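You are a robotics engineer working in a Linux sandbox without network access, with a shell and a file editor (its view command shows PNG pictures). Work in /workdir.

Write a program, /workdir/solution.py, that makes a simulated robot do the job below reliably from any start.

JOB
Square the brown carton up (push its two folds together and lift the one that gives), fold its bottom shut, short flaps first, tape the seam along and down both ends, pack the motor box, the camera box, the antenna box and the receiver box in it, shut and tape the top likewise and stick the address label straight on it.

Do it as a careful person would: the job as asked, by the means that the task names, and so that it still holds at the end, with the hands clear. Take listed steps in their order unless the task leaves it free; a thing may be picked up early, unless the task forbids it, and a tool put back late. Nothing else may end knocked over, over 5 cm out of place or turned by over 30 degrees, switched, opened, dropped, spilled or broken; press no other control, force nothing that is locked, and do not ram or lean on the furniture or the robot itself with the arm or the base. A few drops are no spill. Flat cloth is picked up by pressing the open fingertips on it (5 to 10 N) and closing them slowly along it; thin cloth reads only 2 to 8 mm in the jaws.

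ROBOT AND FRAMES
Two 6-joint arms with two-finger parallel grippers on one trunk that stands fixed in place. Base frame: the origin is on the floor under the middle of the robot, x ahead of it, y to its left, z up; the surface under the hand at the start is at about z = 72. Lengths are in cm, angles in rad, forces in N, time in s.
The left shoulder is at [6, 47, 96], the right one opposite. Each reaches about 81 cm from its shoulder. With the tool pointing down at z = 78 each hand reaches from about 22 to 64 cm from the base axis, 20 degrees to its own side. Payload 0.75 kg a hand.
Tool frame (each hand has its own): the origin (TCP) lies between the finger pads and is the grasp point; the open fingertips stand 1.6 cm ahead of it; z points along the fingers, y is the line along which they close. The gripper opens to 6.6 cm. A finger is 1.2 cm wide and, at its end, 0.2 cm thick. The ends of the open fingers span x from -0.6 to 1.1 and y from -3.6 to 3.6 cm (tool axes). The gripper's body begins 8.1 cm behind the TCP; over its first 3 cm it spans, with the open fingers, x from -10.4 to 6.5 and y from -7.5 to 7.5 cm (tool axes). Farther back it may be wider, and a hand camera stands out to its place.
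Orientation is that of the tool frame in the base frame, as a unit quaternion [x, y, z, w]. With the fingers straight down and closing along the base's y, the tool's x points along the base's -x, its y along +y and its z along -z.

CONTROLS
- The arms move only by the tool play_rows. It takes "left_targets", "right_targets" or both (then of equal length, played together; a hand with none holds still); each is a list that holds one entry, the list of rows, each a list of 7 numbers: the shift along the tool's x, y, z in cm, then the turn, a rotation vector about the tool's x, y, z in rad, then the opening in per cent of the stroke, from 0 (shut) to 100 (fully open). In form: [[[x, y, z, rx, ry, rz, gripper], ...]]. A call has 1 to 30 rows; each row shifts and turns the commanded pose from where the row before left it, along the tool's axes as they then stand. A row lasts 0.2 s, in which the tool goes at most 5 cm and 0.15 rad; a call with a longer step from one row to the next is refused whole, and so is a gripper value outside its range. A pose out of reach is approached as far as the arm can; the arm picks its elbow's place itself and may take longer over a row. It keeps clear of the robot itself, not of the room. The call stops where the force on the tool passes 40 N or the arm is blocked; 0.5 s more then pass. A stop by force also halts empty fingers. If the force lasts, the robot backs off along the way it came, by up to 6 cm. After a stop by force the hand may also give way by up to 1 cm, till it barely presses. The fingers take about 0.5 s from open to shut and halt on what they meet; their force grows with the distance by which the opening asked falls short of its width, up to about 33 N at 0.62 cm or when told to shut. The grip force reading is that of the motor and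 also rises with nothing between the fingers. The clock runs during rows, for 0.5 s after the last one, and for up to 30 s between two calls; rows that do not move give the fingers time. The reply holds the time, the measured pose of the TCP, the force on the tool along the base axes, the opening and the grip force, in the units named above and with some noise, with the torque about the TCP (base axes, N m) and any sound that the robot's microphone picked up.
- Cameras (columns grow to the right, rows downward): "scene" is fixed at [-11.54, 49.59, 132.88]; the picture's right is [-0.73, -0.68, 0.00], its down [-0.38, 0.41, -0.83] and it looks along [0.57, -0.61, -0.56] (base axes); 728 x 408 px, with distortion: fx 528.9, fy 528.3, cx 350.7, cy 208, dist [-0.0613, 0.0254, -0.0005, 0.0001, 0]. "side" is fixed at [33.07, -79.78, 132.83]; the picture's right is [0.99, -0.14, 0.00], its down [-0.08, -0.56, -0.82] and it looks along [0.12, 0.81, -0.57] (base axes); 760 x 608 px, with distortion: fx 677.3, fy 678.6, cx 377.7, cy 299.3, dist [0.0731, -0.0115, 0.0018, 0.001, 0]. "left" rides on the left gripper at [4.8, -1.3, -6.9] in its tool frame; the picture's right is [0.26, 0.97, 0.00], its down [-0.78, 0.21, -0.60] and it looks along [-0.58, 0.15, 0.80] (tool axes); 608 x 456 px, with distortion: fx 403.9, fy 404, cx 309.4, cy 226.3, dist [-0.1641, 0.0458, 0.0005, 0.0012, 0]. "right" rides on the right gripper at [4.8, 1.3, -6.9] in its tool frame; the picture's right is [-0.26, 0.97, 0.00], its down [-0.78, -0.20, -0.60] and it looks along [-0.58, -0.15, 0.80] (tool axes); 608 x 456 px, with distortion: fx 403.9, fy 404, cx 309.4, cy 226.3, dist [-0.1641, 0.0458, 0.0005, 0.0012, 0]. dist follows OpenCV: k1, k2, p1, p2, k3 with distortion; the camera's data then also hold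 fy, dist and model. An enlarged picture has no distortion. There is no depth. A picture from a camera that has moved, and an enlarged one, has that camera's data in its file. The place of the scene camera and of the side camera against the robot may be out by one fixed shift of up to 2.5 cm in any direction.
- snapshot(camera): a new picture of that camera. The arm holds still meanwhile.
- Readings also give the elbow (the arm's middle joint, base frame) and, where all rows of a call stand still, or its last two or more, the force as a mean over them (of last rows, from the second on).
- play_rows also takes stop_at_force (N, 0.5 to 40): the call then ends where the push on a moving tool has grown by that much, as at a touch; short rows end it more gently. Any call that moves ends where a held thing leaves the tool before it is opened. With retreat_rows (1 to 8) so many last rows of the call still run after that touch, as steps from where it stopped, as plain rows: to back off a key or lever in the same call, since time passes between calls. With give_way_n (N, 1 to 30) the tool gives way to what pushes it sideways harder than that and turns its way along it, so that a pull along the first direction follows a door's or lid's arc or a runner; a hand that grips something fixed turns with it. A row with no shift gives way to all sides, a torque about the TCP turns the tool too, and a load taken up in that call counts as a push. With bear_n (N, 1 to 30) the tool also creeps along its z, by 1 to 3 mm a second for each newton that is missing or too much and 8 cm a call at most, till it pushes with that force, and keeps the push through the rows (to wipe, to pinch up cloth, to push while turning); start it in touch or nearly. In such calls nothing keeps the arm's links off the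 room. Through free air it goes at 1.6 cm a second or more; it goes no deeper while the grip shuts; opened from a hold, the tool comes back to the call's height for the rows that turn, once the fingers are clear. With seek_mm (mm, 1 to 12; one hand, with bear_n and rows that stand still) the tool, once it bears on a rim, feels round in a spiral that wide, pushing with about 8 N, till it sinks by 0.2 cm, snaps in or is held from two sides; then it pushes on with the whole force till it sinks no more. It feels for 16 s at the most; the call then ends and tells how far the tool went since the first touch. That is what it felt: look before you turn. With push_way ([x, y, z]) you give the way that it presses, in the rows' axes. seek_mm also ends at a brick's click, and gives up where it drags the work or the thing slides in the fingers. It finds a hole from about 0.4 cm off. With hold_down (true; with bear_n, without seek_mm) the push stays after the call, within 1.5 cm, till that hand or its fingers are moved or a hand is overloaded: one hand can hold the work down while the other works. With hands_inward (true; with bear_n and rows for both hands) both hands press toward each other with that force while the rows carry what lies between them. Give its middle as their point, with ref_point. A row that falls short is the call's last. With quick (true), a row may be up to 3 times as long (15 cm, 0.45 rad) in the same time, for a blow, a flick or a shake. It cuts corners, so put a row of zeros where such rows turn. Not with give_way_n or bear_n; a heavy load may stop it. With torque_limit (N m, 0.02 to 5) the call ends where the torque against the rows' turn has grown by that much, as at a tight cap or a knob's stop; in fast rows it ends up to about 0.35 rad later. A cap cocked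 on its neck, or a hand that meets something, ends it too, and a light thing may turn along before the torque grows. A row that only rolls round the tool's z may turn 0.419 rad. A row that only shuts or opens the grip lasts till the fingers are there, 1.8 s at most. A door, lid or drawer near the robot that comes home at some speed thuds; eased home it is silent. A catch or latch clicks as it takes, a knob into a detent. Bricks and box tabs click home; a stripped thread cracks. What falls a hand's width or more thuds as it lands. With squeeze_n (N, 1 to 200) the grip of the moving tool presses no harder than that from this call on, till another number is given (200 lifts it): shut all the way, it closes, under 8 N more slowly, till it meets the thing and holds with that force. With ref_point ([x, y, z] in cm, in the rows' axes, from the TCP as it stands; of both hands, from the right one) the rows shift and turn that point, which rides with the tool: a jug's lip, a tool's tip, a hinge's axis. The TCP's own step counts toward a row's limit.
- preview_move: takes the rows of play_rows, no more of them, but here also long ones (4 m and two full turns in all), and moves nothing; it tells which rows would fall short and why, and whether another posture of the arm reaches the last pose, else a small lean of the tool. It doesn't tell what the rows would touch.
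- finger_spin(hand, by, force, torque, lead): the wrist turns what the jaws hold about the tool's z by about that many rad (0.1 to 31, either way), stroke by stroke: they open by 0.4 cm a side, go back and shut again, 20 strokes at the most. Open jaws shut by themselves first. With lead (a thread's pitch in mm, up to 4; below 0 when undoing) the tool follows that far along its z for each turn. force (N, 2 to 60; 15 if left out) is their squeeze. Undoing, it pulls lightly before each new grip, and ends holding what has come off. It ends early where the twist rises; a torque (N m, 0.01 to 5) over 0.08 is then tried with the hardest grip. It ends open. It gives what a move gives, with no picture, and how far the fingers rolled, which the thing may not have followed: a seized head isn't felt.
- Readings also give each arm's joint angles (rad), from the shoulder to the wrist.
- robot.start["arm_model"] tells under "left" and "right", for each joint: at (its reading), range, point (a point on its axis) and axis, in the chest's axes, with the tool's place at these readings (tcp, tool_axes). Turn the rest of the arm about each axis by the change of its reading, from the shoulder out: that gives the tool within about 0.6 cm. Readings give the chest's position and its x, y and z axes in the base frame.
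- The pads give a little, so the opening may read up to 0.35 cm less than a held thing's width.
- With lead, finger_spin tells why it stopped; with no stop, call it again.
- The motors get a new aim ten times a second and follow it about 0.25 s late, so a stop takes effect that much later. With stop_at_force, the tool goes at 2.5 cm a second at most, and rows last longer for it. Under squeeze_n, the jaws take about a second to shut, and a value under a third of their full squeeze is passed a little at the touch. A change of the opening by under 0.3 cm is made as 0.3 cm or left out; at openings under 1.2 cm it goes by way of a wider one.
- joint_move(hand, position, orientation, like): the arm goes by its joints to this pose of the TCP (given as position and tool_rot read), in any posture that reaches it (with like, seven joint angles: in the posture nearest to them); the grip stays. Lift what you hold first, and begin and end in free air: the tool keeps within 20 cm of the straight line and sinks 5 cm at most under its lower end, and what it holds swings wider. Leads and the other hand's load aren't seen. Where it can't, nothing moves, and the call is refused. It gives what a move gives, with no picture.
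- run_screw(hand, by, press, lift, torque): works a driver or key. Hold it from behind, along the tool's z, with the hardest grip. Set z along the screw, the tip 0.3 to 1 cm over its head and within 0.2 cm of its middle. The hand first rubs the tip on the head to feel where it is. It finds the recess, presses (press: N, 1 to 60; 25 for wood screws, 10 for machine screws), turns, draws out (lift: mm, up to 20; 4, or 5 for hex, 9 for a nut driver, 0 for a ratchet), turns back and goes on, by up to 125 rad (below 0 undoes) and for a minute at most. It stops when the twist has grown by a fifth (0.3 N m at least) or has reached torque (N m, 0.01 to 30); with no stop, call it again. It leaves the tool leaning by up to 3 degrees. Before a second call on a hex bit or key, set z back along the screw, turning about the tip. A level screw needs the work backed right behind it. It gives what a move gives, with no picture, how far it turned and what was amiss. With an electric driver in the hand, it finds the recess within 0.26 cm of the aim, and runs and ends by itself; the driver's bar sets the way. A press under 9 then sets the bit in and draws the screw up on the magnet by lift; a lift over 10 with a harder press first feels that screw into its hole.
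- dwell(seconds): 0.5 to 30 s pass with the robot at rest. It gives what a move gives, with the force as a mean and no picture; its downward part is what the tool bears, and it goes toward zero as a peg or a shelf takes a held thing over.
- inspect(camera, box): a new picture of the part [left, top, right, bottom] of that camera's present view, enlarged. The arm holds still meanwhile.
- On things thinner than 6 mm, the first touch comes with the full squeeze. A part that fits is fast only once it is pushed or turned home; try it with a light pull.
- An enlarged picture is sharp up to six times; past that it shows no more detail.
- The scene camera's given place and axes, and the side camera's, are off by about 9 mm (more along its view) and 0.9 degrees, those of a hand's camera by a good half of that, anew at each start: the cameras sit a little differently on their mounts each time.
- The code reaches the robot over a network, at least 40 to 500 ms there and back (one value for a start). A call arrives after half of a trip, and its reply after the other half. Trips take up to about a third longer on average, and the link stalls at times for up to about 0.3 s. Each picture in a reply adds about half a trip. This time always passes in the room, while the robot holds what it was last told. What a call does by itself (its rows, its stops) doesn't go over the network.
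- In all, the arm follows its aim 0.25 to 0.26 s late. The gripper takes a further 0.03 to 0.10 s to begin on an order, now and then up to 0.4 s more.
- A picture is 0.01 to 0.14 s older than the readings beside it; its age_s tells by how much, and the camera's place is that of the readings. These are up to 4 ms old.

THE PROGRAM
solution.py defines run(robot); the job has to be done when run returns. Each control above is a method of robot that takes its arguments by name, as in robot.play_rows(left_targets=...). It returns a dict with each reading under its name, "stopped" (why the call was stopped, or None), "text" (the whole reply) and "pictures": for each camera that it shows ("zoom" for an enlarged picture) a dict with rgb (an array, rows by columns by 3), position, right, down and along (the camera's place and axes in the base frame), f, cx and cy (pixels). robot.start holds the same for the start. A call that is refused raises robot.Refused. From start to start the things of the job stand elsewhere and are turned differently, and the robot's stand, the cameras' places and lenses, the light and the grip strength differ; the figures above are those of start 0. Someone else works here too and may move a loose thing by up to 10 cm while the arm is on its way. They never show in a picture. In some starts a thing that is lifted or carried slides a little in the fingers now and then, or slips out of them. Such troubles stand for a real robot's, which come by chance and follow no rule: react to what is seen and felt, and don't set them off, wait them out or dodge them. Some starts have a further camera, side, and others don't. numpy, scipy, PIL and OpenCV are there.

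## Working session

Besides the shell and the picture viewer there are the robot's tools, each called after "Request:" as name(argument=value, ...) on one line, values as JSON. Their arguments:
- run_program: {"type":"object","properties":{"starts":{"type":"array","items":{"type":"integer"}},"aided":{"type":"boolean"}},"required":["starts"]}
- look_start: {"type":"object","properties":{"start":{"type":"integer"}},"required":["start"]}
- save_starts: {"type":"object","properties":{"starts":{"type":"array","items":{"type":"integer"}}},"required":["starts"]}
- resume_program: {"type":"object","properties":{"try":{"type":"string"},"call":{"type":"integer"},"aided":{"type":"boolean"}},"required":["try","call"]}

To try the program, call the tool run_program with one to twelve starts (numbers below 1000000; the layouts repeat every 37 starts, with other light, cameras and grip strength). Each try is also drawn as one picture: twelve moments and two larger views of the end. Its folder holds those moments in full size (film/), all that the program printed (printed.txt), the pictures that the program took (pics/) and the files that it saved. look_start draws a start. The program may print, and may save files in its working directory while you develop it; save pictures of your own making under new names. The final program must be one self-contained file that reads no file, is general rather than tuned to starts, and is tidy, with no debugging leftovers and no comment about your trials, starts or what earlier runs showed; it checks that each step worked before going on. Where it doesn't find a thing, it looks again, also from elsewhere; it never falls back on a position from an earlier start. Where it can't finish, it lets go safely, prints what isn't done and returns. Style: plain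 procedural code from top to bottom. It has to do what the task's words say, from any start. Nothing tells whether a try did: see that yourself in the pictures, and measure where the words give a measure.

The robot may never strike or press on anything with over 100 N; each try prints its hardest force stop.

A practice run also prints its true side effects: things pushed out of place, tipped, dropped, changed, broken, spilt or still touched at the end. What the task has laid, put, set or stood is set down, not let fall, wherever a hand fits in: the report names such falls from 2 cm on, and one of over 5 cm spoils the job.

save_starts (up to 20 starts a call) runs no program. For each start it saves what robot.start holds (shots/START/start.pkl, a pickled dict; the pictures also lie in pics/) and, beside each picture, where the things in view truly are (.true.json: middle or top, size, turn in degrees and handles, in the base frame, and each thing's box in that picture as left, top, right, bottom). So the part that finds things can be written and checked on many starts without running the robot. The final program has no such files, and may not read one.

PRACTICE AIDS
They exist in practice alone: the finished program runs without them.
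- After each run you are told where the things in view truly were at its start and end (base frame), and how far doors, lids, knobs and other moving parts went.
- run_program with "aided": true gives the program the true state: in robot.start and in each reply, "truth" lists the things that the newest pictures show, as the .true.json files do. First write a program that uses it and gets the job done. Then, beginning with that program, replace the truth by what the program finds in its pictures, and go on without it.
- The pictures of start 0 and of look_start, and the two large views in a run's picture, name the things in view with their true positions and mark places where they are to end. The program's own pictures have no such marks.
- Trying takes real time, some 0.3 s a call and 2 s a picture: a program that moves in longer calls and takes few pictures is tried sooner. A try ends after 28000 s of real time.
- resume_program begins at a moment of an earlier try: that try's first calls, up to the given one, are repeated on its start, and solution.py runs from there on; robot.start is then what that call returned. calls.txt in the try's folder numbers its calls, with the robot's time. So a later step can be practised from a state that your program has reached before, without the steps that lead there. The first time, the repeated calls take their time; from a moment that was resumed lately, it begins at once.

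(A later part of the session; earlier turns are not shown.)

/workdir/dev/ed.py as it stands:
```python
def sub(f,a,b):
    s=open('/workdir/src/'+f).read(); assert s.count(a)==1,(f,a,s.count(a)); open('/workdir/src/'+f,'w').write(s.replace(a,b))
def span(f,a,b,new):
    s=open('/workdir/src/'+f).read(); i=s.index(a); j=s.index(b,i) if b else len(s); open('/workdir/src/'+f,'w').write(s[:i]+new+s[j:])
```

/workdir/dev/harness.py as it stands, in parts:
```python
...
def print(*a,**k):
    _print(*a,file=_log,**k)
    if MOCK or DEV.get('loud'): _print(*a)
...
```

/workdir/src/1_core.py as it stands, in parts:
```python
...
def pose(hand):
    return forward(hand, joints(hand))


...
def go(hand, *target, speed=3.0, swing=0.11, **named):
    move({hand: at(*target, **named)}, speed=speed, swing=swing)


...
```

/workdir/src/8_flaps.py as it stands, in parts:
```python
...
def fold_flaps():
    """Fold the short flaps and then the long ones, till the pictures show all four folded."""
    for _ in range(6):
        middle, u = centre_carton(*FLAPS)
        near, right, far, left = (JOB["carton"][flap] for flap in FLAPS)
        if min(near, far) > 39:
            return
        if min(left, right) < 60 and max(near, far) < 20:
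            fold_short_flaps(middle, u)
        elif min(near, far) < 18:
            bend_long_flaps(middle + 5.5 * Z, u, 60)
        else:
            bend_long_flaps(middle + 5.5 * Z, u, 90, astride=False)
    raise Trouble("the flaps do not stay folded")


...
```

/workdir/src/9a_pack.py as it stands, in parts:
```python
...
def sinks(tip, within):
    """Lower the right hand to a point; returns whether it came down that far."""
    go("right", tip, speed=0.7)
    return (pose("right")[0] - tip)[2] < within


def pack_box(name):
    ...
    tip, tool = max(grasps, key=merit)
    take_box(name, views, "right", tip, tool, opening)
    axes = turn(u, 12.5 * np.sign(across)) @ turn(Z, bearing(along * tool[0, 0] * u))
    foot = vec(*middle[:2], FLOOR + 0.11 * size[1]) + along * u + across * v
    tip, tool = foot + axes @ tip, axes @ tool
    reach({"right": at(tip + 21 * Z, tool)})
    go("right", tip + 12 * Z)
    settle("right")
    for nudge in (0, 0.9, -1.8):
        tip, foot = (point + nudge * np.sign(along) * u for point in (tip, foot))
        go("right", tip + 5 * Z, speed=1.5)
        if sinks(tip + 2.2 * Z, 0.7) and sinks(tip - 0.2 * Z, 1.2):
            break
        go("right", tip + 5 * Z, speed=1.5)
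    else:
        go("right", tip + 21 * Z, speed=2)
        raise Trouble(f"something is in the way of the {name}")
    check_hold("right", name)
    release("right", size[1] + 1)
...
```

```bash
cd /workdir && cat > /tmp/e.py <<'E'
import sys; sys.path.insert(0,'dev')
from ed import *
sub('9a_pack.py','''    for nudge in (0, 0.9, -1.8):
        tip, foot = (point + nudge * np.sign(along) * u for point in (tip, foot))
''','''    for lengthwise, outward in ((0, 0), (-0.7, 0.6), (1.3, 0), (0, -1.1), (-1.3, 0)):
        tip, foot = (point + lengthwise * u + outward * np.sign(across) * v for point in (tip, foot))
''')
sub('9a_pack.py','''    go("right", tip, speed=0.7)
''','''    go("right", tip, speed=0.7)
    print('   sinks', within, pose("right")[0] - tip)
''')
E
python3 /tmp/e.py; W=150 dev/lg 138_start33/ 2>/dev/null | sed -n '/fold_flaps2/,/tape_half3/p' | cut -c1-130;  W=150 dev/lg 138_start33/ | sed -n '/park_box4/,/open_up1/p' | cut -c1-170
```

```text
CHECKPOINT fold_flaps2 call 556 t=1059.8 real=991
1066.4 carton x 37.5 y -9.9 yaw -89.5 N-28 R-12 F-34 L-6 err [-0.2 -0.1 0. ] yaw -0.5 q=0.94
1094.5 carton x 37.6 y -9.4 yaw -89.1 N-28 R95 F-34 L95 err [-0.2 -0.2 0. ] yaw -0.1 q=0.88
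1127.9 carton x 37.2 y -10.1 yaw -93.0 N9 R95 F9 L95 err [ 0.4 -0.3 0. ] yaw -1.0 q=0.88
1153.0 carton x 36.1 y -10.2 yaw -95.7 N27 R95 F9 L95 err [ 0.3 -0.3 0. ] yaw -0.7 q=0.87
twist [84. -1. 6.] {'left': (40, 40), 'right': (50, 50)} [0.21, np.float64(0.18)]
tw eased plan 90.0 true-plan 3.0 hands-aim 1.4 span 0.3 mid err [ 0.2 -0.2 -0. ] mid [ 38.2 -10.2 80.2] true [38. -9.9 77.2]
1182.3 carton x 38.3 y -10.1 yaw -88.3 N27 R95 F9 L95 err [ 0.3 -0. 0. ] yaw -1.3 q=0.87
1213.4 carton x 37.4 y -10.7 yaw -91.1 N33 R95 F15 L95 err [ 0.1 -0.4 0. ] yaw -0.1 q=0.85
1242.7 carton x 36.9 y -10.8 yaw -94.2 N33 R95 F21 L95 err [ 0.3 -0. 0. ] yaw -0.2 q=0.85
TROUBLE 1264.3 call 634 fold_flaps:1684 the flaps do not stay folded
fold flaps: the flaps do not stay folded
1274.7 carton x 36.5 y -10.7 yaw -96.9 N44 R95 F50 L95 err [0.3 0. 0. ] yaw -0.9 q=0.85
carton [28.6, -9.8, 77.2] 84.0 90 Bt=41.7 Ft=44.8 Lt=93 Rt=86.9
CHECKPOINT tape_half3 call 641 t=1274.7 real=1152
fold_flaps2@634 : the flaps do not stay folded 
tape_half3@714 locate: the tape is not to be seen
CHECKPOINT park_box4 call 77 t=131.6 real=182
134.2 receiver box err [-0. -0.7] yaw -0.9 q=0.69 
138.5 receiver box err [ 0. -0.6] yaw -0.4 q=0.73 
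TROUBLE 146.0 call 87 park_box:1183 > take_box:1135 > check_hold:1144 the left hand does not hold the receiver box
park box: the left hand does not hold the receiver box
154.5 receiver box err [ 0.2 -0.6] yaw 0.2 q=0.65 
174.5 find_box receiver box NOT FOUND q=0.70
180.4 receiver box err [ 0.1 -0.6] yaw -0.3 q=0.70 
189.2 receiver box err [ 0. -0.4] yaw 1.0 q=0.70 
TROUBLE 201.8 call 113 park_box:1184 > put_on_deck:1162 > go:418 > move:414 > play:2350 > play:368 the left hand fell short of its way
park box: the left hand fell short of its way
216.2 motor box err [ 0.3 -0.6] yaw -0.3 q=0.65 
CHECKPOINT open_up1 call 124 t=216.2 real=274
park_box4@87 take_box>check_hold: the left hand does not hold the receiver box 
park_box4@113 put_on_deck>go>move: the left hand fell short of its way 
pack_box3@479 : something is in the way of the antenna box 
fold_flaps2@634 : the flaps do not stay folded 
tape_half3@714 locate: the tape is not to be seen
"""Put up a flat carton, tape its bottom, pack four boxes, tape its top and label it.

Lengths are in cm and forces in N. A hand's pose is (place of the fingertips, tool axes as columns).
On the carton, u runs along the seam toward the right hand and v across it, away from the robot.
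"""
import itertools
import re
from functools import partial

import cv2
import numpy as np
from scipy.optimize import least_squares, minimize
from scipy.spatial import cKDTree
from scipy.spatial.transform import Rotation

HANDS = ("left", "right")
OTHER = {"left": "right", "right": "left"}
SIDE = {"left": -1.0, "right": 1.0}
X, Y, Z = np.eye(3)
NONE = np.zeros(3)

TABLE = 72.0
DECK, DECK_FRONT = 83.3, 20.0
OPEN, TIP = 6.6, 1.6
UPPER_ARM, FOREARM, HAND_LENGTH, KINK = 30.58, 30.0, 21.58, 0.1962
LOWEST = np.array([-1.5, -1.815, 0.035, -3.054, -1.833, -3.054])
HIGHEST = np.array([1.8, 1.222, 3.107, 3.054, 2.199, 3.054])
STIFFNESS = np.array([66, 250, 290, 25, 100, 5]) * 100.0
FRICTION = np.array([0.0015, 0.0115, 0.0095, 0.004, 0.005, 0.003])
FLANGE = np.array([[0.0, 0, 1], [0, 1, 0], [-1, 0, 0]])
REST = np.array([0.25, -0.35, 1.9, 0.0, 1.3, 0.25])

LINK = {} # the robot and its last reply
ARM = {} # for each hand: its aim, its calibration and what it holds
WORLD = {} # for each thing: the blocks (middle, axes, half sizes) that the arms keep clear of
JOB = {} # where the things were last seen and how far the work has got


class Trouble(Exception):
"""A step did not go as planned."""


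# ---------------------------------------------------------------- geometry

def vec(*values):
return np.array(values, float)


def unit(v):
return v / np.linalg.norm(v)


def norm(v):
return float(np.linalg.norm(v))


def sin(degrees):
return np.sin(np.radians(degrees))


def cos(degrees):
return np.cos(np.radians(degrees))


def heading(degrees):
return vec(cos(degrees), sin(degrees), 0)


def bearing(v):
return float(np.degrees(np.arctan2(v[1], v[0])))


def wrap(degrees, period=360):
return (degrees + period / 2) % period - period / 2


def turn(axis, degrees):
return cv2.Rodrigues(unit(axis) * np.radians(degrees))[0]


def turn_of(axes):
return Rotation.from_matrix(axes).as_rotvec()


def frame(along, closing):
"""Tool axes with the fingers pointing `along` and closing about the way of `closing`."""
z = unit(along)
y = unit(closing - z * (closing @ z))
return np.column_stack([np.cross(y, z), y, z])


def block(middle, axes, size):
return np.asarray(middle, float), axes, np.asarray(size, float) / 2


def corners(part):
middle, axes, half = part
return middle + (np.array(list(itertools.product((-1, 1), repeat=3))) * half) @ axes.T


def skin(low, high, step=1.3):
"""Points on the faces of an upright block."""
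lines = [np.linspace(a, b, int((b - a) / step) + 2) for a, b in zip(low, high)]
points = np.stack(np.meshgrid(*lines), -1).reshape(-1, 3)
return points[(np.isclose(points, low) | np.isclose(points, high)).any(1)]


def distance(points, part):
middle, axes, half = part
beyond = np.abs((points - middle) @ axes) - half
return np.linalg.norm(np.maximum(beyond, 0), axis=-1) + np.minimum(beyond.max(-1), 0)


# ---------------------------------------------------------------- the arms

def shoulder(hand):
return vec(6, -47 * SIDE[hand], 96)


def about(axis, angle):
return cv2.Rodrigues(axis * angle)[0]


def chain(hand, q):
"""The fingertips, the tool's axes, and a point and the axis of each joint."""
s, base = SIDE[hand], shoulder(hand)
waist = about(Z, s * q[0])
elbow = base + waist @ about(Y, q[1] + KINK) @ Z * UPPER_ARM
forearm = waist @ about(Y, q[1] + q[2] - np.pi / 2)
wrist = elbow + FOREARM * forearm[:, 0]
rolled = forearm @ about(X, s * q[3])
flange = rolled @ about(Y, q[4]) @ about(X, s * q[5])
points = np.array([base, base, elbow, wrist, wrist, wrist])
axes = np.array([s * Z, waist[:, 1], waist[:, 1], s * forearm[:, 0], rolled[:, 1], s * flange[:, 0]])
return wrist + HAND_LENGTH * flange[:, 0], flange @ FLANGE, points, axes


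def forward(hand, q):
return chain(hand, q)[:2]


def levers(hand, q, point=NONE):
"""How a point of the tool moves and how the tool turns with each joint."""
tip, tool, points, axes = chain(hand, q)
return np.cross(axes, tip + tool @ point - points).T, axes.T


def inverse(hand, tip, tool, near=None):
"""Joint angles for a pose, or None where it lies out of reach or past a joint's limit."""
s = SIDE[hand]
wrist = tip - HAND_LENGTH * tool[:, 2] - shoulder(hand)
reach, radius = norm(wrist), np.hypot(wrist[0], wrist[1])
if not 10 < reach < UPPER_ARM + FOREARM - 0.4:
return None
waist = np.arctan2(wrist[1], wrist[0])
lift = np.arctan2(radius, wrist[2]) - np.arccos((UPPER_ARM**2 + reach**2 - FOREARM**2) / (2 * UPPER_ARM * reach))
dip = np.arctan2(UPPER_ARM * np.cos(lift) - wrist[2], radius - UPPER_ARM * np.sin(lift))
m = (about(Z, waist) @ about(Y, dip)).T @ tool @ FLANGE.T
q = vec(s * waist, lift - KINK, dip - lift + KINK + np.pi / 2, s * np.arctan2(m[1, 0], -m[2, 0]),
np.arccos(np.clip(m[0, 0], -1, 1)), s * np.arctan2(m[0, 1], m[0, 2]))
jumps = near is not None and np.abs(q - near).max() > 1.2
return None if jumps or (q < LOWEST + 0.05).any() or (q > HIGHEST - 0.05).any() else q


def ease(hand, q):
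"""How far a posture stays from the limits of reach, of the joints and of a straight wrist."""
stretch = UPPER_ARM + FOREARM - norm(chain(hand, q)[2][3] - shoulder(hand))
return min((q - LOWEST).min(), (HIGHEST - q).min(), q[4] - 0.1, stretch / 10)


def effort(q0, q1):
return norm((q1 - q0) * (1, 1, 1, 0.4, 0.4, 0.25))


def read_pose(hand):
reply = LINK["reply"]
tool = Rotation.from_quat(reply[hand + "_tool_rot"]).as_matrix()
return np.array(reply[hand + "_position"]) + TIP * tool[:, 2], tool


def read_joints(hand):
return np.array(LINK["reply"][hand + "_joint angles"])[[0, 1, 3, 4, 5, 6]]


def joints(hand):
return read_joints(hand) + ARM[hand]["offset"]


def pose(hand):
return forward(hand, joints(hand))


def aim(hand):
return forward(hand, ARM[hand]["q"])


def width(hand):
return LINK["reply"][hand + "_width"]


def lag(hand):
return ARM[hand]["q"] - joints(hand)


def busy(hand):
return ARM[hand]["load"] is not None or ARM[hand]["push"].any()


def connect(robot):
LINK.update(robot=robot, reply=robot.start, heard=[])
WORLD["table"] = [block((0, 0, TABLE - 20), np.eye(3), (400, 400, 40))]
WORLD["deck"] = [block((DECK_FRONT - 25, 0, DECK - 10), np.eye(3), (50, 130, 20))]
for hand in HANDS:
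ARM[hand] = dict(offset=np.zeros(6), mount=np.zeros(6), bias=np.zeros(6), friction=FRICTION.copy(), trails=[],
opening=min(width(hand), OPEN), load=None, holds=None, point=NONE)
anchor(hand)


def anchor(hand):
"""After a stop the robot takes the measured pose for its aim; follow suit."""
ARM[hand].update(sent=read_pose(hand), q=joints(hand), way=np.zeros(6), trim=np.zeros(6), push=NONE)


# ---------------------------------------------------------------- keeping clear

def hand_shape(hand, opening):
"""The convex parts of a hand as points in the tool's axes, from the fingertips."""
fingers = [np.array([(x * min(0.55 + 0.33 * d, 2.9), s * (opening / 2 + y), -d)
for d in np.arange(0, 9.4, 0.77) for x in (-1, 0, 1) for y in (0.05 * d, min(0.2 + 0.4 * d, 2.55))])
for s in (-1, 1)]
lens = 1.3 * SIDE[hand]
return fingers + [skin((-2, -7.5, -11.9), (2, 7.5, -9.3), 1.6), skin((3.5, lens - 1.2, -10.6), (6.5, lens + 1.2, -8.9)),
skin((-12, -2.3, -15.6), (-6.5, 2.3, -10.9), 1.9), skin((-4.3, -3, -23), (2, 3, -11), 2.5)]


SHAPES = {}
LIMB = skin((-2.5, -2.8, -3), (2.5, 2.8, 30), 3)


def body(hand, q, opening):
"""The convex parts of an arm, with what it holds, as points in the base frame."""
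key = hand, round(opening * 4) / 4
if key not in SHAPES:
SHAPES[key] = hand_shape(*key)
tip, tool, points, axes = chain(hand, q)
load = ARM[hand]["load"]
parts = [tip + part @ tool.T for part in SHAPES[key]] + [points[2] + LIMB @ frame(points[3] - points[2], axes[1]).T]
return parts if load is None else parts + [tip + load @ tool.T]


def gap(points, but=()):
"""The least distance from points to the table, the robot's deck and the things, but for those named."""
parts = [part for name, parts in WORLD.items() if name not in but for part in parts]
return min(distance(points, part).min() for part in parts)


def room(hand, q, opening, but=()):
return gap(np.vstack(body(hand, q, opening)), but)


def above(tip, tool, rise):
"""A pose on the way out from a pose: half upward, half backward."""
return tip + rise * unit(Z - tool[:, 2]), tool


def clearance(hand, poses, opening, but):
"""The least room that a hand has in some poses; far below zero where it cannot take one of them."""
qs = [inverse(hand, tip, tool) for tip, tool in poses]
if any(q is None or ease(hand, q) < 0.06 for q in qs) or np.abs(np.diff(qs, axis=0)).max(initial=0) > 1:
return -99.0
if min(part[:, 2].min() for part in body(hand, qs[0], opening)[2:]) < TABLE + 0.7:
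return -99.0
return min(room(hand, q, opening, (*but, "table")) for q in qs)


def apart(qs, openings):
left, right = (np.vstack(body(hand, qs[hand], openings[hand])) for hand in HANDS)
return min(cKDTree(left).query(right, distance_upper_bound=9)[0].min(), 9)


def between(hand, q0, q1, step=4.4, swing=0.13):
"""Postures on the way from q0 to q1, with no more than one row between any two."""
count = 1
while True:
qs = [q0 + (q1 - q0) * k / count for k in range(count + 1)]
poses = [forward(hand, q) for q in qs]
worst = max(max(norm(a[0] - b[0]) / step, norm(a[1] - b[1]) / 1.414 / swing) for a, b in zip(poses, poses[1:]))
if worst <= 1:
return qs[1:]
count = int(count * worst) + 1


def detours(hand, q):
"""Postures that lie above a posture, or back from it."""
tip, tool = forward(hand, q)
home = unit((shoulder(hand) - tip) * (1, 1, 0))
shifts = [7 * Z, 5 * Z - 6 * tool[:, 2], 14 * Z, 12 * Z + 10 * home, 22 * Z + 8 * home]
found = [inverse(hand, tip + shift, tool, q) for shift in shifts]
return [q] + [other for other in found if other is not None]


def route(hand, goal, opening, around=None):
"""A free way from the present aim to a posture; `around` is where the other arm stands, if it counts."""
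start, other = ARM[hand]["q"], OTHER[hand]
wide = max(opening, ARM[hand]["opening"])

def clearance(q):
gap = 9 if around is None else apart({hand: q, other: around[0]}, {hand: wide, other: around[1]})
return min(room(hand, q, wide), gap - 1)

ends = [(forward(hand, q)[0], clearance(q) - 0.4) for q in (start, goal)]
legs = {}

def free(q, margin):
tip = forward(hand, q)[0]
return clearance(q) >= min([margin] + [gap + 0.2 * norm(tip - place) for place, gap in ends])

def leg(a, b, margin):
key = a.tobytes(), b.tobytes(), margin
if key not in legs:
qs = between(hand, a, b) if norm(a - b) > 1e-6 else []
legs[key] = qs if all(free(q, margin) for q in qs[1::2] + qs[::2]) else None
return legs[key]

ways = []
for a, b in itertools.product(detours(hand, start), detours(hand, goal)):
high = (a + b) / 2 - vec(0, 0.45, 0.1, 0, 0, 0)
ways += [[start, a, b, goal], [start, a, high, b, goal], [start, a, REST, b, goal]]
for margin, way in itertools.product((2.2, 1.2), sorted(ways, key=lambda way: sum(map(effort, way, way[1:])))):
if all(leg(a, b, margin) is not None for a, b in zip(way, way[1:])):
return [q for a, b in zip(way, way[1:]) for q in leg(a, b, margin)] or [goal]
return None


# ---------------------------------------------------------------- moving

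def row(hand, q, opening, push):
"""The next row of play_rows, led ahead by the joints' friction and by the force that is wanted."""
arm = ARM[hand]
arm["way"] = np.clip(arm["way"] + (q - arm["q"]) / 0.002, -1, 1)
lead = arm["bias"] + arm["trim"] + arm["friction"] * arm["way"] + levers(hand, q, arm["point"])[0].T @ push / STIFFNESS
tip, tool = forward(hand, q - arm["offset"] + lead)
was_tip, was_tool = arm["sent"]
shift = was_tool.T @ (tip - TIP * tool[:, 2] - was_tip + TIP * was_tool[:, 2])
swing = turn_of(was_tool.T @ tool)
share = min(1, 4.95 / max(norm(shift), 1e-6), 0.149 / max(norm(swing), 1e-6))
tool = was_tool @ cv2.Rodrigues(share * swing)[0]
tip = was_tip - TIP * was_tool[:, 2] + was_tool @ shift * share + TIP * tool[:, 2]
arm.update(q=q, opening=opening, push=push, sent=(tip, tool))
return [float(x) for x in (*share * shift, *share * swing, np.clip(opening / OPEN, 0, 1) * 100)]


def play(tracks, most=30, **options):
"""Play lists of (joint angles, opening, force) for one or both hands, at most so many rows to a call."""
count = max(len(track) for track in tracks.values())
< truncated lines 391-2034 >
...@ aim("left")[1]
JOB["pinch"] = pinch
shift("left", 4 * Z); lab('taken')


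def find_laid_label(slope, views, radius):
"""Find the label on the carton, and by what angle it is askew; its left end is raised by a slope."""
def sheet(x, y, yaw):
return corners(block((x, y, TABLE + HEIGHT + CARD + 4.5 * sin(slope)), turn(Z, yaw) @ turn(Y, slope), (9, 6, 0.05)))

patch = sheet(*label_place(JOB["pinch"][0])[:2], JOB["carton"]["yaw"])
if not busy("left") and not find_carton((), [{**view, "hidden": view["hidden"] | cover(view, [patch], 10)} for view in views], radius):
return False
place, yaw, top = label_place(JOB["pinch"][0]), JOB["carton"]["yaw"], corners(WORLD["carton"][0])[1::2]
found, _ = fit(views, lambda *x: [("white", [sheet(*x)]), ("brown", [top])], (*place[:2], yaw), (1, 1, 6))
total, count = agreement(views, [("white", [sheet(*found)])])
JOB["laid"] = vec(*found[:2], place[2]), found[2] - yaw
print(' laid', JOB['laid'][0] - place, JOB['laid'][1], total / (count + 100))
return total > 0.2 * (count + 100) and norm(JOB["laid"][0] - place) < 3.5


def sees_laid_label(slope):
try:
locate("label", partial(find_laid_label, slope), [hand for hand in HANDS if not busy(hand)], label_place(JOB["pinch"][0]), 40, -Y)
except Trouble:
return False
return True


def dab(before, point):
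"""Hop from one point of the label to the next with the right hand's fingertips, and press there."""
hovers = [{"right": at(place + 1.5 * Z, push=NONE)} for place in (before, point)]
move(*hovers, *[{"right": at(point, push=-12 * Z)}] * 3, speed=1)


def press_label(points, opening):
"""Press the label down at one point after another, and stay on the last."""
u = heading(JOB["carton"]["yaw"])
reach({"right": at(points[0] + 5 * Z, frame(-u * sin(14) - Z * cos(14), np.cross(Z, u)), opening)})
go("right", points[0] + 1.5 * Z)
settle("right")
for before, point in zip(points[:1] + points, points):
dab(before, point)


def lay_label():
"""Lay the label on the top and straighten it; the right hand holds it down while the left one comes off its glue."""
def hold(rise, back=0.0):
return label_pose(place + rise * Z, yaw, *pinch, back)

_, u = locate_carton()
side, *pinch = JOB["pinch"]
place, yaw = label_place(side), bearing(u)
reach({"left": at(*hold(8))})
ARM["left"]["load"] = np.zeros((1, 3))
for tries_left in (2, 1, 0):
go("left", *hold(5.4))
settle("left")
go("left", *hold(1.4), speed=0.7); lab('down')
laid, askew = JOB["laid"] if sees_laid_label(12) else (label_place(side), 0)
if (abs(askew) < 4 and norm(laid - label_place(side)) < 1.4) or not tries_left:
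break
shift("left", 4 * Z, speed=1)
place, yaw = place + label_place(side) - laid, yaw - askew
press_label([laid + 3.2 * u, laid + 0.6 * u], 0); lab('pressed')
release("left", 0.8)
go("left", *hold(1.6, 4), speed=0.5)
shift("left", 8 * Z - 7 * u)
dab(laid + 0.6 * u, laid - 3.2 * u)
lift_off("right", 5 * Z); lab('free')


def stick_label():
"""Bring the label onto the carton, press all of it down, and see that it lies straight."""
if not busy("left") and not ("pinch" in JOB and sees_laid_label(0)):
take_label()
if busy("left"):
lay_label()
if not sees_laid_label(0):
raise Trouble("the label is not on the carton")
laid, way = JOB["laid"][0], heading(JOB["carton"]["yaw"] + JOB["laid"][1])
for opening, end in ((0, 3), (3.6, -3.4)):
press_label([laid + along * way for along in (end, 0, -end)], opening)
lift_off("right", 5 * Z)
lab('end')
if not sees_laid_label(0) or abs(JOB["laid"][1]) > 10:
raise Trouble("the label does not lie straight on the carton")


# ---------------------------------------------------------------- the job

def back_off(hand):
"""Take a hand a little way out of where it is, by the first straight move that is in reach."""
tip, tool = aim(hand)
for way in (unit(Z - tool[:, 2]), Z, -tool[:, 2], unit(shoulder(hand) + 20 * Z - tip)):
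if straight(hand, ARM[hand]["q"], [(tip, tool, 0, NONE), (tip + 10 * way, tool, 0, NONE)], [6]):
return go(hand, tip + 10 * way, speed=1.5)


def note_loss(hand):
"""Where a thing has left a hand, expect it below that hand."""
name, (tip, tool) = ARM[hand]["holds"][0], pose(hand)
x, y, _ = tip + tool @ ARM[hand]["load"].mean(0)
JOB[name], JOB[name + " slipped"] = (vec(x, y, DECK if x < DECK_FRONT else TABLE), 0), True
ARM[hand].update(load=None, holds=None, point=NONE)


def let_go():
"""Take the pressure off, back both hands away and put down what they hold."""
for hand in HANDS:
if ARM[hand]["holds"] and width(hand) < 1.5:
note_loss(hand)
loose = {hand: at(opening=min(width(hand) + 2, OPEN) if ARM[hand]["load"] is None else None, push=NONE) for hand in HANDS}
move(loose, loose, loose)
for hand in HANDS:
back_off(hand)
for hand in HANDS:
if ARM[hand]["holds"] == ("gun",):
lay_gun_down()
elif ARM[hand]["holds"]:
put_on_deck(hand)


def attempt(step, *args):
"""Do a step; where it goes wrong, get the hands clear and begin it again."""
for tries_left in (3, 2, 1, 0):
try:
return step(*args)
except (Trouble, LINK["robot"].Refused) as trouble:
print(f"{step.__name__.replace('_', ' ')}: {trouble}")
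if step is not let_go:
attempt(let_go)
if not tries_left:
raise Trouble(trouble) from None


def make_room():
attempt(look_round)
JOB["gun home"] = JOB["gun"]
while any(JOB[name][0][2] == TABLE for name in BOXES):
attempt(park_box)


def put_carton_up():
attempt(open_up)
choose_bench(12.9, 67.3)
attempt(stand_up)


def tape_seam():
attempt(tape_half)
swap_ends()
attempt(tape_half)


def pack_boxes():
attempt(turn_over)
for name in PACKING:
attempt(pack_box, name)


def run(robot):
connect(robot)
shut = partial(attempt, fold_flaps)
steps = [("finding the things", make_room), ("squaring the carton up", put_carton_up), ("folding its bottom shut", shut),
("taping the bottom", tape_seam), ("packing the boxes", pack_boxes), ("shutting the top", shut),
("taping the top", tape_seam), ("sticking the label on", partial(attempt, stick_label))]
try:
while steps:
steps[0][1]()
del steps[0]
attempt(travel, {hand: (REST, OPEN) for hand in HANDS})
except Trouble as trouble:
print(f"Stopped, because {trouble}. Not done: {', '.join(name for name, _ in steps) or 'going to rest'}.")


# ================= development harness
import pickle, time, traceback
np.set_printoptions(precision=2,suppress=True,linewidth=200)
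DEV=dict(T={},n=0,views=[],fresh={},t0=time.time())
def _note(r):
DEV['fresh']={t['name']:t for t in r.get('truth') or []}
for n,t in DEV['fresh'].items(): DEV['T'][n]=dict(t,at=r.get('time_s',LINK.get('reply',{}).get('time_s',0)))
class Spy:
def __init__(s,robot): s.robot=robot; s.start=robot.start; s.Refused=robot.Refused; _note(robot.start)
def __getattr__(s,name):
f=getattr(s.robot,name)
def g(**k):
DEV['n']+=1; t0=time.time(); r=f(**k); _note(r)
if time.time()-t0>60:
print('SLOW call',DEV['n'],name,'%.0f s'%(time.time()-t0)); DEV['slow']=DEV.get('slow',0)+time.time()-t0; DEV['troubles'].append('slow@%d'%DEV['n'])
if DEV['slow']>400: raise SystemExit('SLOW')
for l in r.get('text','').split('\n'):
if l.startswith('heard'): print(' ',r.get('time_s'),l[:90])
if r.get('stopped'): print(' ',r['time_s'],'STOP',r['stopped'])
return r
return g
_picture=picture
def picture(hand):
v=_picture(hand)
d={k:x for k,x in v.items() if k in('hand','lens','read','eye','axes','arms')}
d.update(jpg=cv2.imencode('.png',v['rgb'])[1],hid=np.packbits(v['hidden']),truth=dict(DEV['T']),fresh=list(DEV['fresh']),t=LINK['reply']['time_s'],n=D
q={h:read_joints(h) for h in HANDS},w={h:width(h) for h in HANDS},ARM={h:dict(ARM[h]) for h in HANDS},WORLD=dict(WORLD),tag=DEV.get('tag'),job={k:x fo
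pickle.dump(d,open('view_%04d.pkl'%DEV['n'],'wb'))
return v
def checkpoint(name):
pickle.dump(dict(ARM=ARM,WORLD=WORLD,JOB=JOB,reply={k:v for k,v in LINK['reply'].items() if k!='pictures'},n=DEV['n'],T=DEV['T']),open(f'ck_{name}.pkl
print(f'CHECKPOINT {name} call {DEV["n"]} t={LINK["reply"]["time_s"]} real={time.time()-DEV["t0"]:.0f}')
def restore(robot,path):
c=pickle.load(open('/workdir/runs/'+path,'rb')); WORLD.clear(); ARM.update(c['ARM']); WORLD.update(c['WORLD']); JOB.update(c['JOB']); DEV.update(n=c['
LINK.update(robot=Spy(robot),reply=c['reply'],heard=[]); k=JOB.get('carton',{})
for h in HANDS: ARM[h].setdefault('holds',None)
d=max(norm(np.subtract(robot.start[h+'_position'],c['reply'][h+'_position'])) for h in HANDS)
if d>1: raise SystemExit('REPLAY DIVERGED %.1f'%d)
if 'short' in k: k.update(left=k['short'],right=k.pop('short'),near=k['long'],far=k.pop('long'))
def show(tag,*hs):
r=LINK['reply']
for h in hs or HANDS:
p=pose(h)[0]; print(f" {tag} t={r['time_s']} {h[0]} p={p.round(1)} p-aim={p-aim(h)[0]} lag={(lag(h)*1000).round().astype(int)} F={np.round(r[h+'_conta
def spy(cam='scene'):
LINK['robot'].snapshot(camera=cam)
def angles():
T=DEV['T']; ab={'left':'L','right':'R','front':'F','back':'B','bottom':'b','top':'t','wall':'W','flap':''}; now=LINK['reply']['time_s']
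c=T.get('brown carton',{})
print(' carton',c.get('centre'),c.get('yaw'),c.get('tilt'),' '.join(''.join(ab[w] for w in n.split()[2:])+('=%g' if t['at']>=now-0.5 else '~%g')%t['no
def now(): return LINK['reply']['time_s']
def _watch(fn,key,truth,period,off=lambda t:0,dyaw=0):
f=globals()[fn]
def g(*a):
t0=time.process_time(); ok=f(*a); k=key or a[0]; t=DEV['T'].get(truth or k)
if not ok: print(' ',now(),fn,k,'NOT FOUND q=%.2f'%DEV.get('q',9))
elif t: print(' ',now(),k,'err',(JOB[k][0]-t['centre']-off(t))[:2].round(1),'yaw %.1f'%wrap(JOB[k][1]-t['yaw']-dyaw,90 if k=='motor box' else period),
return ok
globals()[fn]=g
_fit=fit
def fit(*a,**k):
r=_fit(*a,**k); DEV['q']=r[1]; return r
_watch('find_box',None,None,180); _watch('find_flat_carton','flat carton','brown carton',360,lambda t:7.6*heading(t['yaw']))
_watch('find_label','label','address label',360,dyaw=90); _watch('find_gun','gun','red tape gun',360)
_fc=find_carton
def find_carton(*a):
t0=time.process_time(); ok=_fc(*a); c=JOB['carton']; t=DEV['T'].get('brown carton'); m,ax=carton_frame(c); e=''
if t and 'brown carton' in DEV['fresh']:
fronts=[m+sg*(BREADTH/2-0.18)*(ax@heading(c['shear'])) for sg in(1,-1)]; e=min((f-t['centre'] for f in fronts),key=norm).round(1); e=f"err {e} yaw {wr
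print(' ',now(),'carton','' if ok else 'NOT FOUND',' '.join('%s %.1f'%(k,c[k]) for k in('x','y','yaw')),*('%s%.0f'%(k[0].upper(),c[k]) for k in a[0]),
MOCK=__import__('os').getcwd()=='/tmp/mock'
_print=print; _log=open('log.txt','w',buffering=1); DEV.update(depth=0,seen={},skip=None,troubles=[],stop=None,ck=None)
def print(*a,**k):
_print(*a,file=_log,**k)
if MOCK or DEV.get('loud'): _print(*a)
_run,_attempt,_connect=run,attempt,connect
class Enough(Exception): pass
def attempt(step,*a):
if DEV['depth'] or step is let_go: return _attempt(_noting(step),*a) if step is not let_go else _attempt(step,*a)
n=step.__name__; DEV['seen'][n]=DEV['seen'].get(n,0)+1; tag=n+str(DEV['seen'][n])
if DEV['skip']:
if DEV['skip']!=tag and not (n=='park_box' and DEV['skip'].startswith(n)): return
DEV['skip']=None; restore(LINK['robot'].robot,DEV['ck'])
elif DEV['stop']==tag: raise Enough()
else: checkpoint(tag)
DEV['depth']+=1; DEV['step']=tag
try: return _attempt(_noting(step),*a)
finally:
DEV['depth']-=1
if 'carton' in JOB and not MOCK: angles()
def _noting(step):
def f(*a):
try: return step(*a)
except (Trouble,LINK['robot'].Refused) as e:
tb=traceback.extract_tb(e.__traceback__); DEV['troubles'].append('%s@%d %s: %s'%(DEV['step'],DEV['n'],'>'.join(x.name for x in tb[2:5]),str(e)[:60]))
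print('TROUBLE',now(),'call',DEV['n'],' > '.join('%s:%d'%(x.name,x.lineno) for x in tb[1:]),e)
if not MOCK: spy(); show('at')
raise
f.__name__=step.__name__; return f
def connect(robot):
if DEV['ck']: restore(robot,DEV['ck'])
else: _connect(Spy(robot))
def whole(robot,ck=None,stop=None):
DEV.update(ck=ck,skip=ck and ck.split('/ck_')[1][:-4],stop=stop); _run(robot); checkpoint('end')
def run(robot):
try: main(robot)
except Enough: checkpoint(DEV['stop'])
except Exception:
e=traceback.format_exc(); print(e); _print(e[-500:])
_print('END',DEV.get('step'),'t',LINK['reply']['time_s'],'calls',DEV['n'],'real %.0f'%(time.time()-DEV['t0']),*['\n '+t for t in DEV['troubles'][:6]])
if __import__('os').getcwd()=='/tmp/mock':
def locate(name,find,hands,point,far,line=None):
postures={hand: ARM[hand]["q"] if hand in hands or busy(hand) else REST for hand in HANDS}
for hand in hands:
q,eye=viewpoint(hand,point,far,postures[OTHER[hand]],[],line)
if q is None: print('MOCK: no viewpoint',name,hand)
else: postures[hand]=q
travel({hand: (q, OPEN) for hand, q in postures.items() if not busy(hand)})
if name=='carton' and JOB.get('carton',{}).get('shear',0)>80: set_carton(shear=90)
return []
def settle(*a,**k): pass
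def learn(hand): pass
def spy(cam=0): pass
def angles(): pass
def check_hold(*a): pass
def true_carton():
t=DEV['T']['brown carton']; c=JOB['carton']; m,ax=carton_frame(c); yaw=c['yaw']+wrap(t['yaw']-c['yaw'],180); u=heading(yaw); v=np.cross(Z,u)
return min((np.array(t['centre'])+sg*7.65*v for sg in(1,-1)),key=lambda p:norm(p-m)),u,v
def see(tag):
spy(); t=DEV['T']['red tape gun']; c=np.array(t['centre']); d=c-t['handles'][0]; tip,tool=pose('right'); old='' if 'red tape gun' in DEV['fresh'] else
if 'hung' in JOB and ARM['right']['load'] is not None:
gz=unit(np.cross(d,tool[:,1])); gx=turn(gz,-10.3)@unit(d); gy=np.cross(gz,gx); P=c+14.4*gx-5.05*gy; l=gx@tool; s=''
if 'carton' in JOB: M,u,v=true_carton(); r=P-M-5.5*Z; s='uvz %s'%vec(r@u,r@v,r[2]).round(1)
print(' %s t=%s roller'%(tag,now()),s,'swivel %.1f (%.1f) play %.1f'%(np.degrees(np.arctan2(l[0],l[2])),JOB['hung'][0],np.degrees(np.arcsin(l[1]))),'o
else: print(' ',tag,'gun',t['centre'],t['yaw'],t.get('tilt'),old)
def tapes():
for n,t in DEV['T'].items():
if 'tape' in n and n!='red tape gun': print(' TAPE',{k:x for k,x in t.items() if k!='box'})
if __import__('os').getcwd()=='/tmp/mock':
def find_gun(*a): return True
def find_box(*a): return True
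def find_label(*a): return True
def picture(h): return {}
def measure_gun(): note_gun(float(__import__('os').environ.get('SW',-6)),1.8,0.9)
def check_gun(): pass
def see(t): pass
def pose(hand): return aim(hand)
def log():
if __import__('os').getcwd()=='/tmp/mock': return
spy(); M,u,v=true_carton(); print(' M',M,'yaw %.0f'%bearing(u),'tilt',DEV['T']['brown carton']['tilt'],*[f"{h[0]} uvz={((pose(h)[0]-M)@np.column_stack
def gunlog(tag):
if __import__('os').getcwd()=='/tmp/mock': return
spy(); t=DEV['T']['red tape gun']; tip,tool=pose('right'); print(' ',tag,'handle in tool',((np.array(t['handles'][0])-tip)@tool).round(1),'centre',((n
def boxes():
if __import__('os').getcwd()=='/tmp/mock': return
M,u,v=true_carton()
for n in BOXES:
t=DEV['T'][n]; print(' ',n,((np.array(t['centre'])-M)@np.column_stack([u,v,Z])+(0,0,M[2]-BOXES[n][1][2]/2)).round(1),'yaw %.0f'%wrap(t['yaw']-bearing(
print()
def lab(tag):
if __import__('os').getcwd()=='/tmp/mock': returnawk: cmd. line:1: warning: command line argument `/workdir/runs/138_start33/film' is a directory: skipped
awk: cmd. line:1: warning: command line argument `/workdir/runs/138_start33/pics' is a directory: skipped
grep: (standard input): binary file matches
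awk: cmd. line:1: fatal: cannot open file `/workdir/runs/138_start33/view_1148.pkl/log.txt' for reading: Not a directory
```

```bash
cd /workdir && sed -i 's/elif min(near, far) < 18:/elif min(near, far) < 7:/' src/8_flaps.py && cp -r src bak/src_1900 && dev/mk && python3 - <<'E'
import ast,builtins
s=open('solution.py').read(); t=ast.parse(s)
defined=set(dir(builtins))
for n in ast.walk(t):
    if isinstance(n,(ast.FunctionDef,ast.ClassDef)): defined.add(n.name)
    elif isinstance(n,ast.Name) and isinstance(n.ctx,ast.Store): defined.add(n.id)
    elif isinstance(n,ast.arg): defined.add(n.arg)
    elif isinstance(n,ast.alias): defined.add((n.asname or n.name).split('.')[0])
    elif isinstance(n,ast.ExceptHandler) and n.name: defined.add(n.name)
used={n.id for n in ast.walk(t) if isinstance(n,ast.Name) and isinstance(n.ctx,ast.Load)}
print('undefined',used-defined)
top={n.name for n in t.body if isinstance(n,ast.FunctionDef)}|{x.id for n in t.body if isinstance(n,ast.Assign) for x in ast.walk(n) if isinstance(x,ast.Name) and isinstance(x.ctx,ast.Store)}
print('unused',top-used, 'longest line',max(map(len,s.split('\n'))))
E
grep -n 'heard\|truth' solution.py; sed -n '/^def run_tape/,/^def shows_tape/p' solution.py | sed -n '7,22p'
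```

```text
final build 2174 lines; 2 prints
18:51:46
undefined set()
unused {'GAZE', 'run'} longest line 155
210:    LINK.update(robot=robot, reply=robot.start, heard=[])
362:        LINK["heard"] += [line for line in reply["text"].split("\n") if line.startswith("heard")]
    reach(roller(24, 5, 10))
    measure_gun()
    move(roller(6, 5, 25), roller(-2, 3, 25))
    settle("right")
    for _ in range(4):
        move(*[roller(-2, 0.6, 25, -4 * Z)] * 2, speed=0.5)
        (tip, tool), (swivel, slide, depth) = pose("right"), JOB["hung"]
        sunk = 1.2 - (tip + tool @ ARM["right"]["point"] - top)[2]
        note_gun(swivel, slide - sunk / cos(25), depth)
        if sunk < 0.85:
            break
    else:
        raise Trouble("the roller does not come down on the carton")
    move(roller(-2, 1.2, 25, -7 * Z))
    move(roller(9, 1.2, 33, -7 * Z), speed=0.8)
    move(roller(10.8, 1, 42, -6 * Z), roller(11, 0.6, 62, -4 * Z), speed=0.8, swing=0.06)
```

```bash
cd /workdir && ls src dev && wc -l src/*.py solution.py && grep -n "GAZE\|heard" src/*.py dev/*.py | head -20
```

```text
dev:
b
ba.py
ba2.py
ba3.py
base.py
bench.py
camfit.py
design.py
e1.py
e10.py
e11.py
e12.py
e13.py
e14.py
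e15.py
e16.py
e17.py
e18.py
e19.py
e2.py
e20.py
e21.py
e22.py
e23.py
e24.py
e25.py
e26.py
e27.py
e28.py
e29.py
e3.py
e30.py
e31.py
e32.py
e33.py
e34.py
e35.py
e36.py
e37.py
e4.py
e5.py
e6.py
e7.py
e8.py
e9.py
ed.py
ex
fin.py
geo.py
guns.pkl
gv.py
harness.py
hf.py
jumps.py
kp.py
lay.py
ld.py
lg
lib0.py
lib1.py
m0.py
m1.py
m2.py
m3.py
m4.py
m5.py
m6.py
m7.py
m8.py
mk
mock.py
mont.py
ov.py
plot.py
r
sc.py
sh.py
sv.py
t1.py
t10.py
t11.py
t12.py
t13.py
t14.py
t15.py
t16.py
t17.py
t18.py
t19.py
t2.py
t20.py
t21.py
t22.py
t23.py
t24.py
t25.py
t26.py
t27.py
t28.py
t29.py
t3.py
t30.py
t31.py
t32.py
t33.py
t34.py
t35.py
t36.py
t37.py
t38.py
t39.py
t4.py
t40.py
t41.py
t42.py
t43.py
t44.py
t5.py
t6.py
t7.py
t8.py
t9.py
top.py
tp
tq
tv.py
views.py
vw.py
worlds.py

src:
1_core.py
2_sight.py
3_things.py
4_find.py
5_boxes.py
6_square.py
7_turn.py
8_flaps.py
9_tape.py
9a_pack.py
9b_label.py
9c_job.py
   513 src/1_core.py
   257 src/2_sight.py
   192 src/3_things.py
    74 src/4_find.py
   148 src/5_boxes.py
   219 src/6_square.py
   195 src/7_turn.py
    98 src/8_flaps.py
   188 src/9_tape.py
    57 src/9a_pack.py
   152 src/9b_label.py
    87 src/9c_job.py
  2173 solution.py
  4353 total
src/1_core.py:210:    LINK.update(robot=robot, reply=robot.start, heard=[])
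src/1_core.py:362:        LINK["heard"] += [line for line in reply["text"].split("\n") if line.startswith("heard")]
src/2_sight.py:4:GAZE = {hand: unit(vec(-0.58, -0.15 * SIDE[hand], 0.8)) for hand in HANDS}
dev/design.py:5:CAM={h:frame(GAZE[h],vec(-0.26*SIDE[h],0.97,0)) for h in HANDS}
dev/e29.py:13:            if 'rip' in r['text'].split('heard')[-1][:30] and 'heard' in r['text']: break
dev/e30.py:21:            if 'rip' in r['text'].split('heard')[-1][:30] and 'heard' in r['text']: break
dev/harness.py:20:                if l.startswith('heard'): print('     ',r.get('time_s'),l[:90])
dev/harness.py:37:    LINK.update(robot=Spy(robot),reply=c['reply'],heard=[]); k=JOB.get('carton',{})
dev/lib1.py:246:        if re.search('sound|heard|micro',l): print('   ',l[:200])
dev/lib1.py:271:                    if l.startswith('heard'): print('   ',r['time_s'],l[:100])
```

```bash
cd /workdir && sed -i '/^GAZE = /d' src/2_sight.py && sed -i 's/LINK.update(robot=robot, reply=robot.start, heard=\[\])/LINK.update(robot=robot, reply=robot.start)/' src/1_core.py && sed -i '/LINK\["heard"\] +=/d' src/1_core.py && sed -n 345,375p src/1_core.py && head -12 src/2_sight.py && dev/mk && python3 -m py_compile solution.py && wc solution.py && cat dev/mk dev/fin.py
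```

```text
    swing = turn_of(was_tool.T @ tool)
    share = min(1, 4.95 / max(norm(shift), 1e-6), 0.149 / max(norm(swing), 1e-6))
    tool = was_tool @ cv2.Rodrigues(share * swing)[0]
    tip = was_tip - TIP * was_tool[:, 2] + was_tool @ shift * share + TIP * tool[:, 2]
    arm.update(q=q, opening=opening, push=push, sent=(tip, tool))
    return [float(x) for x in (*share * shift, *share * swing, np.clip(opening / OPEN, 0, 1) * 100)]


def play(tracks, most=30, **options):
    """Play lists of (joint angles, opening, force) for one or both hands, at most so many rows to a call."""
    count = max(len(track) for track in tracks.values())
    tracks = {hand: tracks.get(hand) or [(ARM[hand]["q"], ARM[hand]["opening"], ARM[hand]["push"])] for hand in HANDS}
    done = repeats = 0
    while done < count:
        steps = range(done, min(done + most, count))
        rows = {hand + "_targets": [[row(hand, *track[min(k, len(track) - 1)]) for k in steps]] for hand, track in tracks.items()}
        reply = LINK["reply"] = LINK["robot"].play_rows(**rows, **options)
        short = [hand for hand in HANDS if any(key.startswith(hand + " hand out of reach") for key in reply)]
        astray = [hand for hand in short if norm(pose(hand)[0] - aim(hand)[0]) > 1.3 or ARM[hand]["push"].any()]
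        for hand in HANDS if reply["stopped"] else short:
            anchor(hand)
        if astray:
            raise Trouble(f"the {astray[0]} hand fell short of its way")
        if not reply["stopped"]:
            done += len(steps)
            continue
        carrying = any(ARM[hand]["load"] is not None and hand in reply["stopped"] for hand in HANDS)
        at = re.search(r"row (\d+)", reply["stopped"])
        repeats += 1
        if "held thing" not in reply["stopped"] or carrying or not at or repeats > 5:
            raise Trouble(reply["stopped"])
# ---------------------------------------------------------------- pictures

LENS = {hand: vec(4.76, 1.26 * SIDE[hand], -8.52) for hand in HANDS}


def picture(hand):
    """A picture of a hand's camera without distortion, with the readings that belong to it."""
    shot = LINK["robot"].snapshot(camera=hand)["pictures"][hand]
    lens = np.array([[shot["f"], 0, shot["cx"]], [0, shot.get("fy", shot["f"]), shot["cy"]], [0, 0, 1]])
    rgb = cv2.undistort(shot["rgb"], lens, np.asarray(shot.get("dist", np.zeros(5)), float))
    axes = Rotation.from_matrix(np.column_stack([shot["right"], shot["down"], shot["along"]])).as_matrix()
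    view = dict(hand=hand, rgb=rgb, lens=lens, read=(read_joints(hand), np.asarray(shot["position"], float), axes),
final build 2172 lines; 2 prints
18:52:11
  2171  14183 102983 solution.py
#!/bin/bash
cd /workdir
if [ -z "$1" ]; then python3 dev/fin.py; else (for f in $(ls src/[0-9]*.py | LC_ALL=C sort); do cat $f; done; cat dev/harness.py "$@") > solution.py; python3 -c "import ast;ast.parse(open('solution.py').read())"; fi; date +%H:%M:%S
import glob,re,ast
parts=[open(f).read().strip('\n') for f in sorted(glob.glob('/workdir/src/[0-9]*.py'))]
s='\n\n\n'.join(parts)+'\n'
s=re.sub(r"; (see|lab|twlog)\(.*\)$","",s,flags=re.M)
s=re.sub(r"^ *(print\('   |lab\(|see\().*\n","",s,flags=re.M)
ast.parse(s); assert not re.search(r"\b(see|lab|twlog|spy|show)\(",s)
open('/workdir/solution.py','w').write(s); print('final build',len(s.split('\n')),'lines;',s.count('print('),'prints')
```

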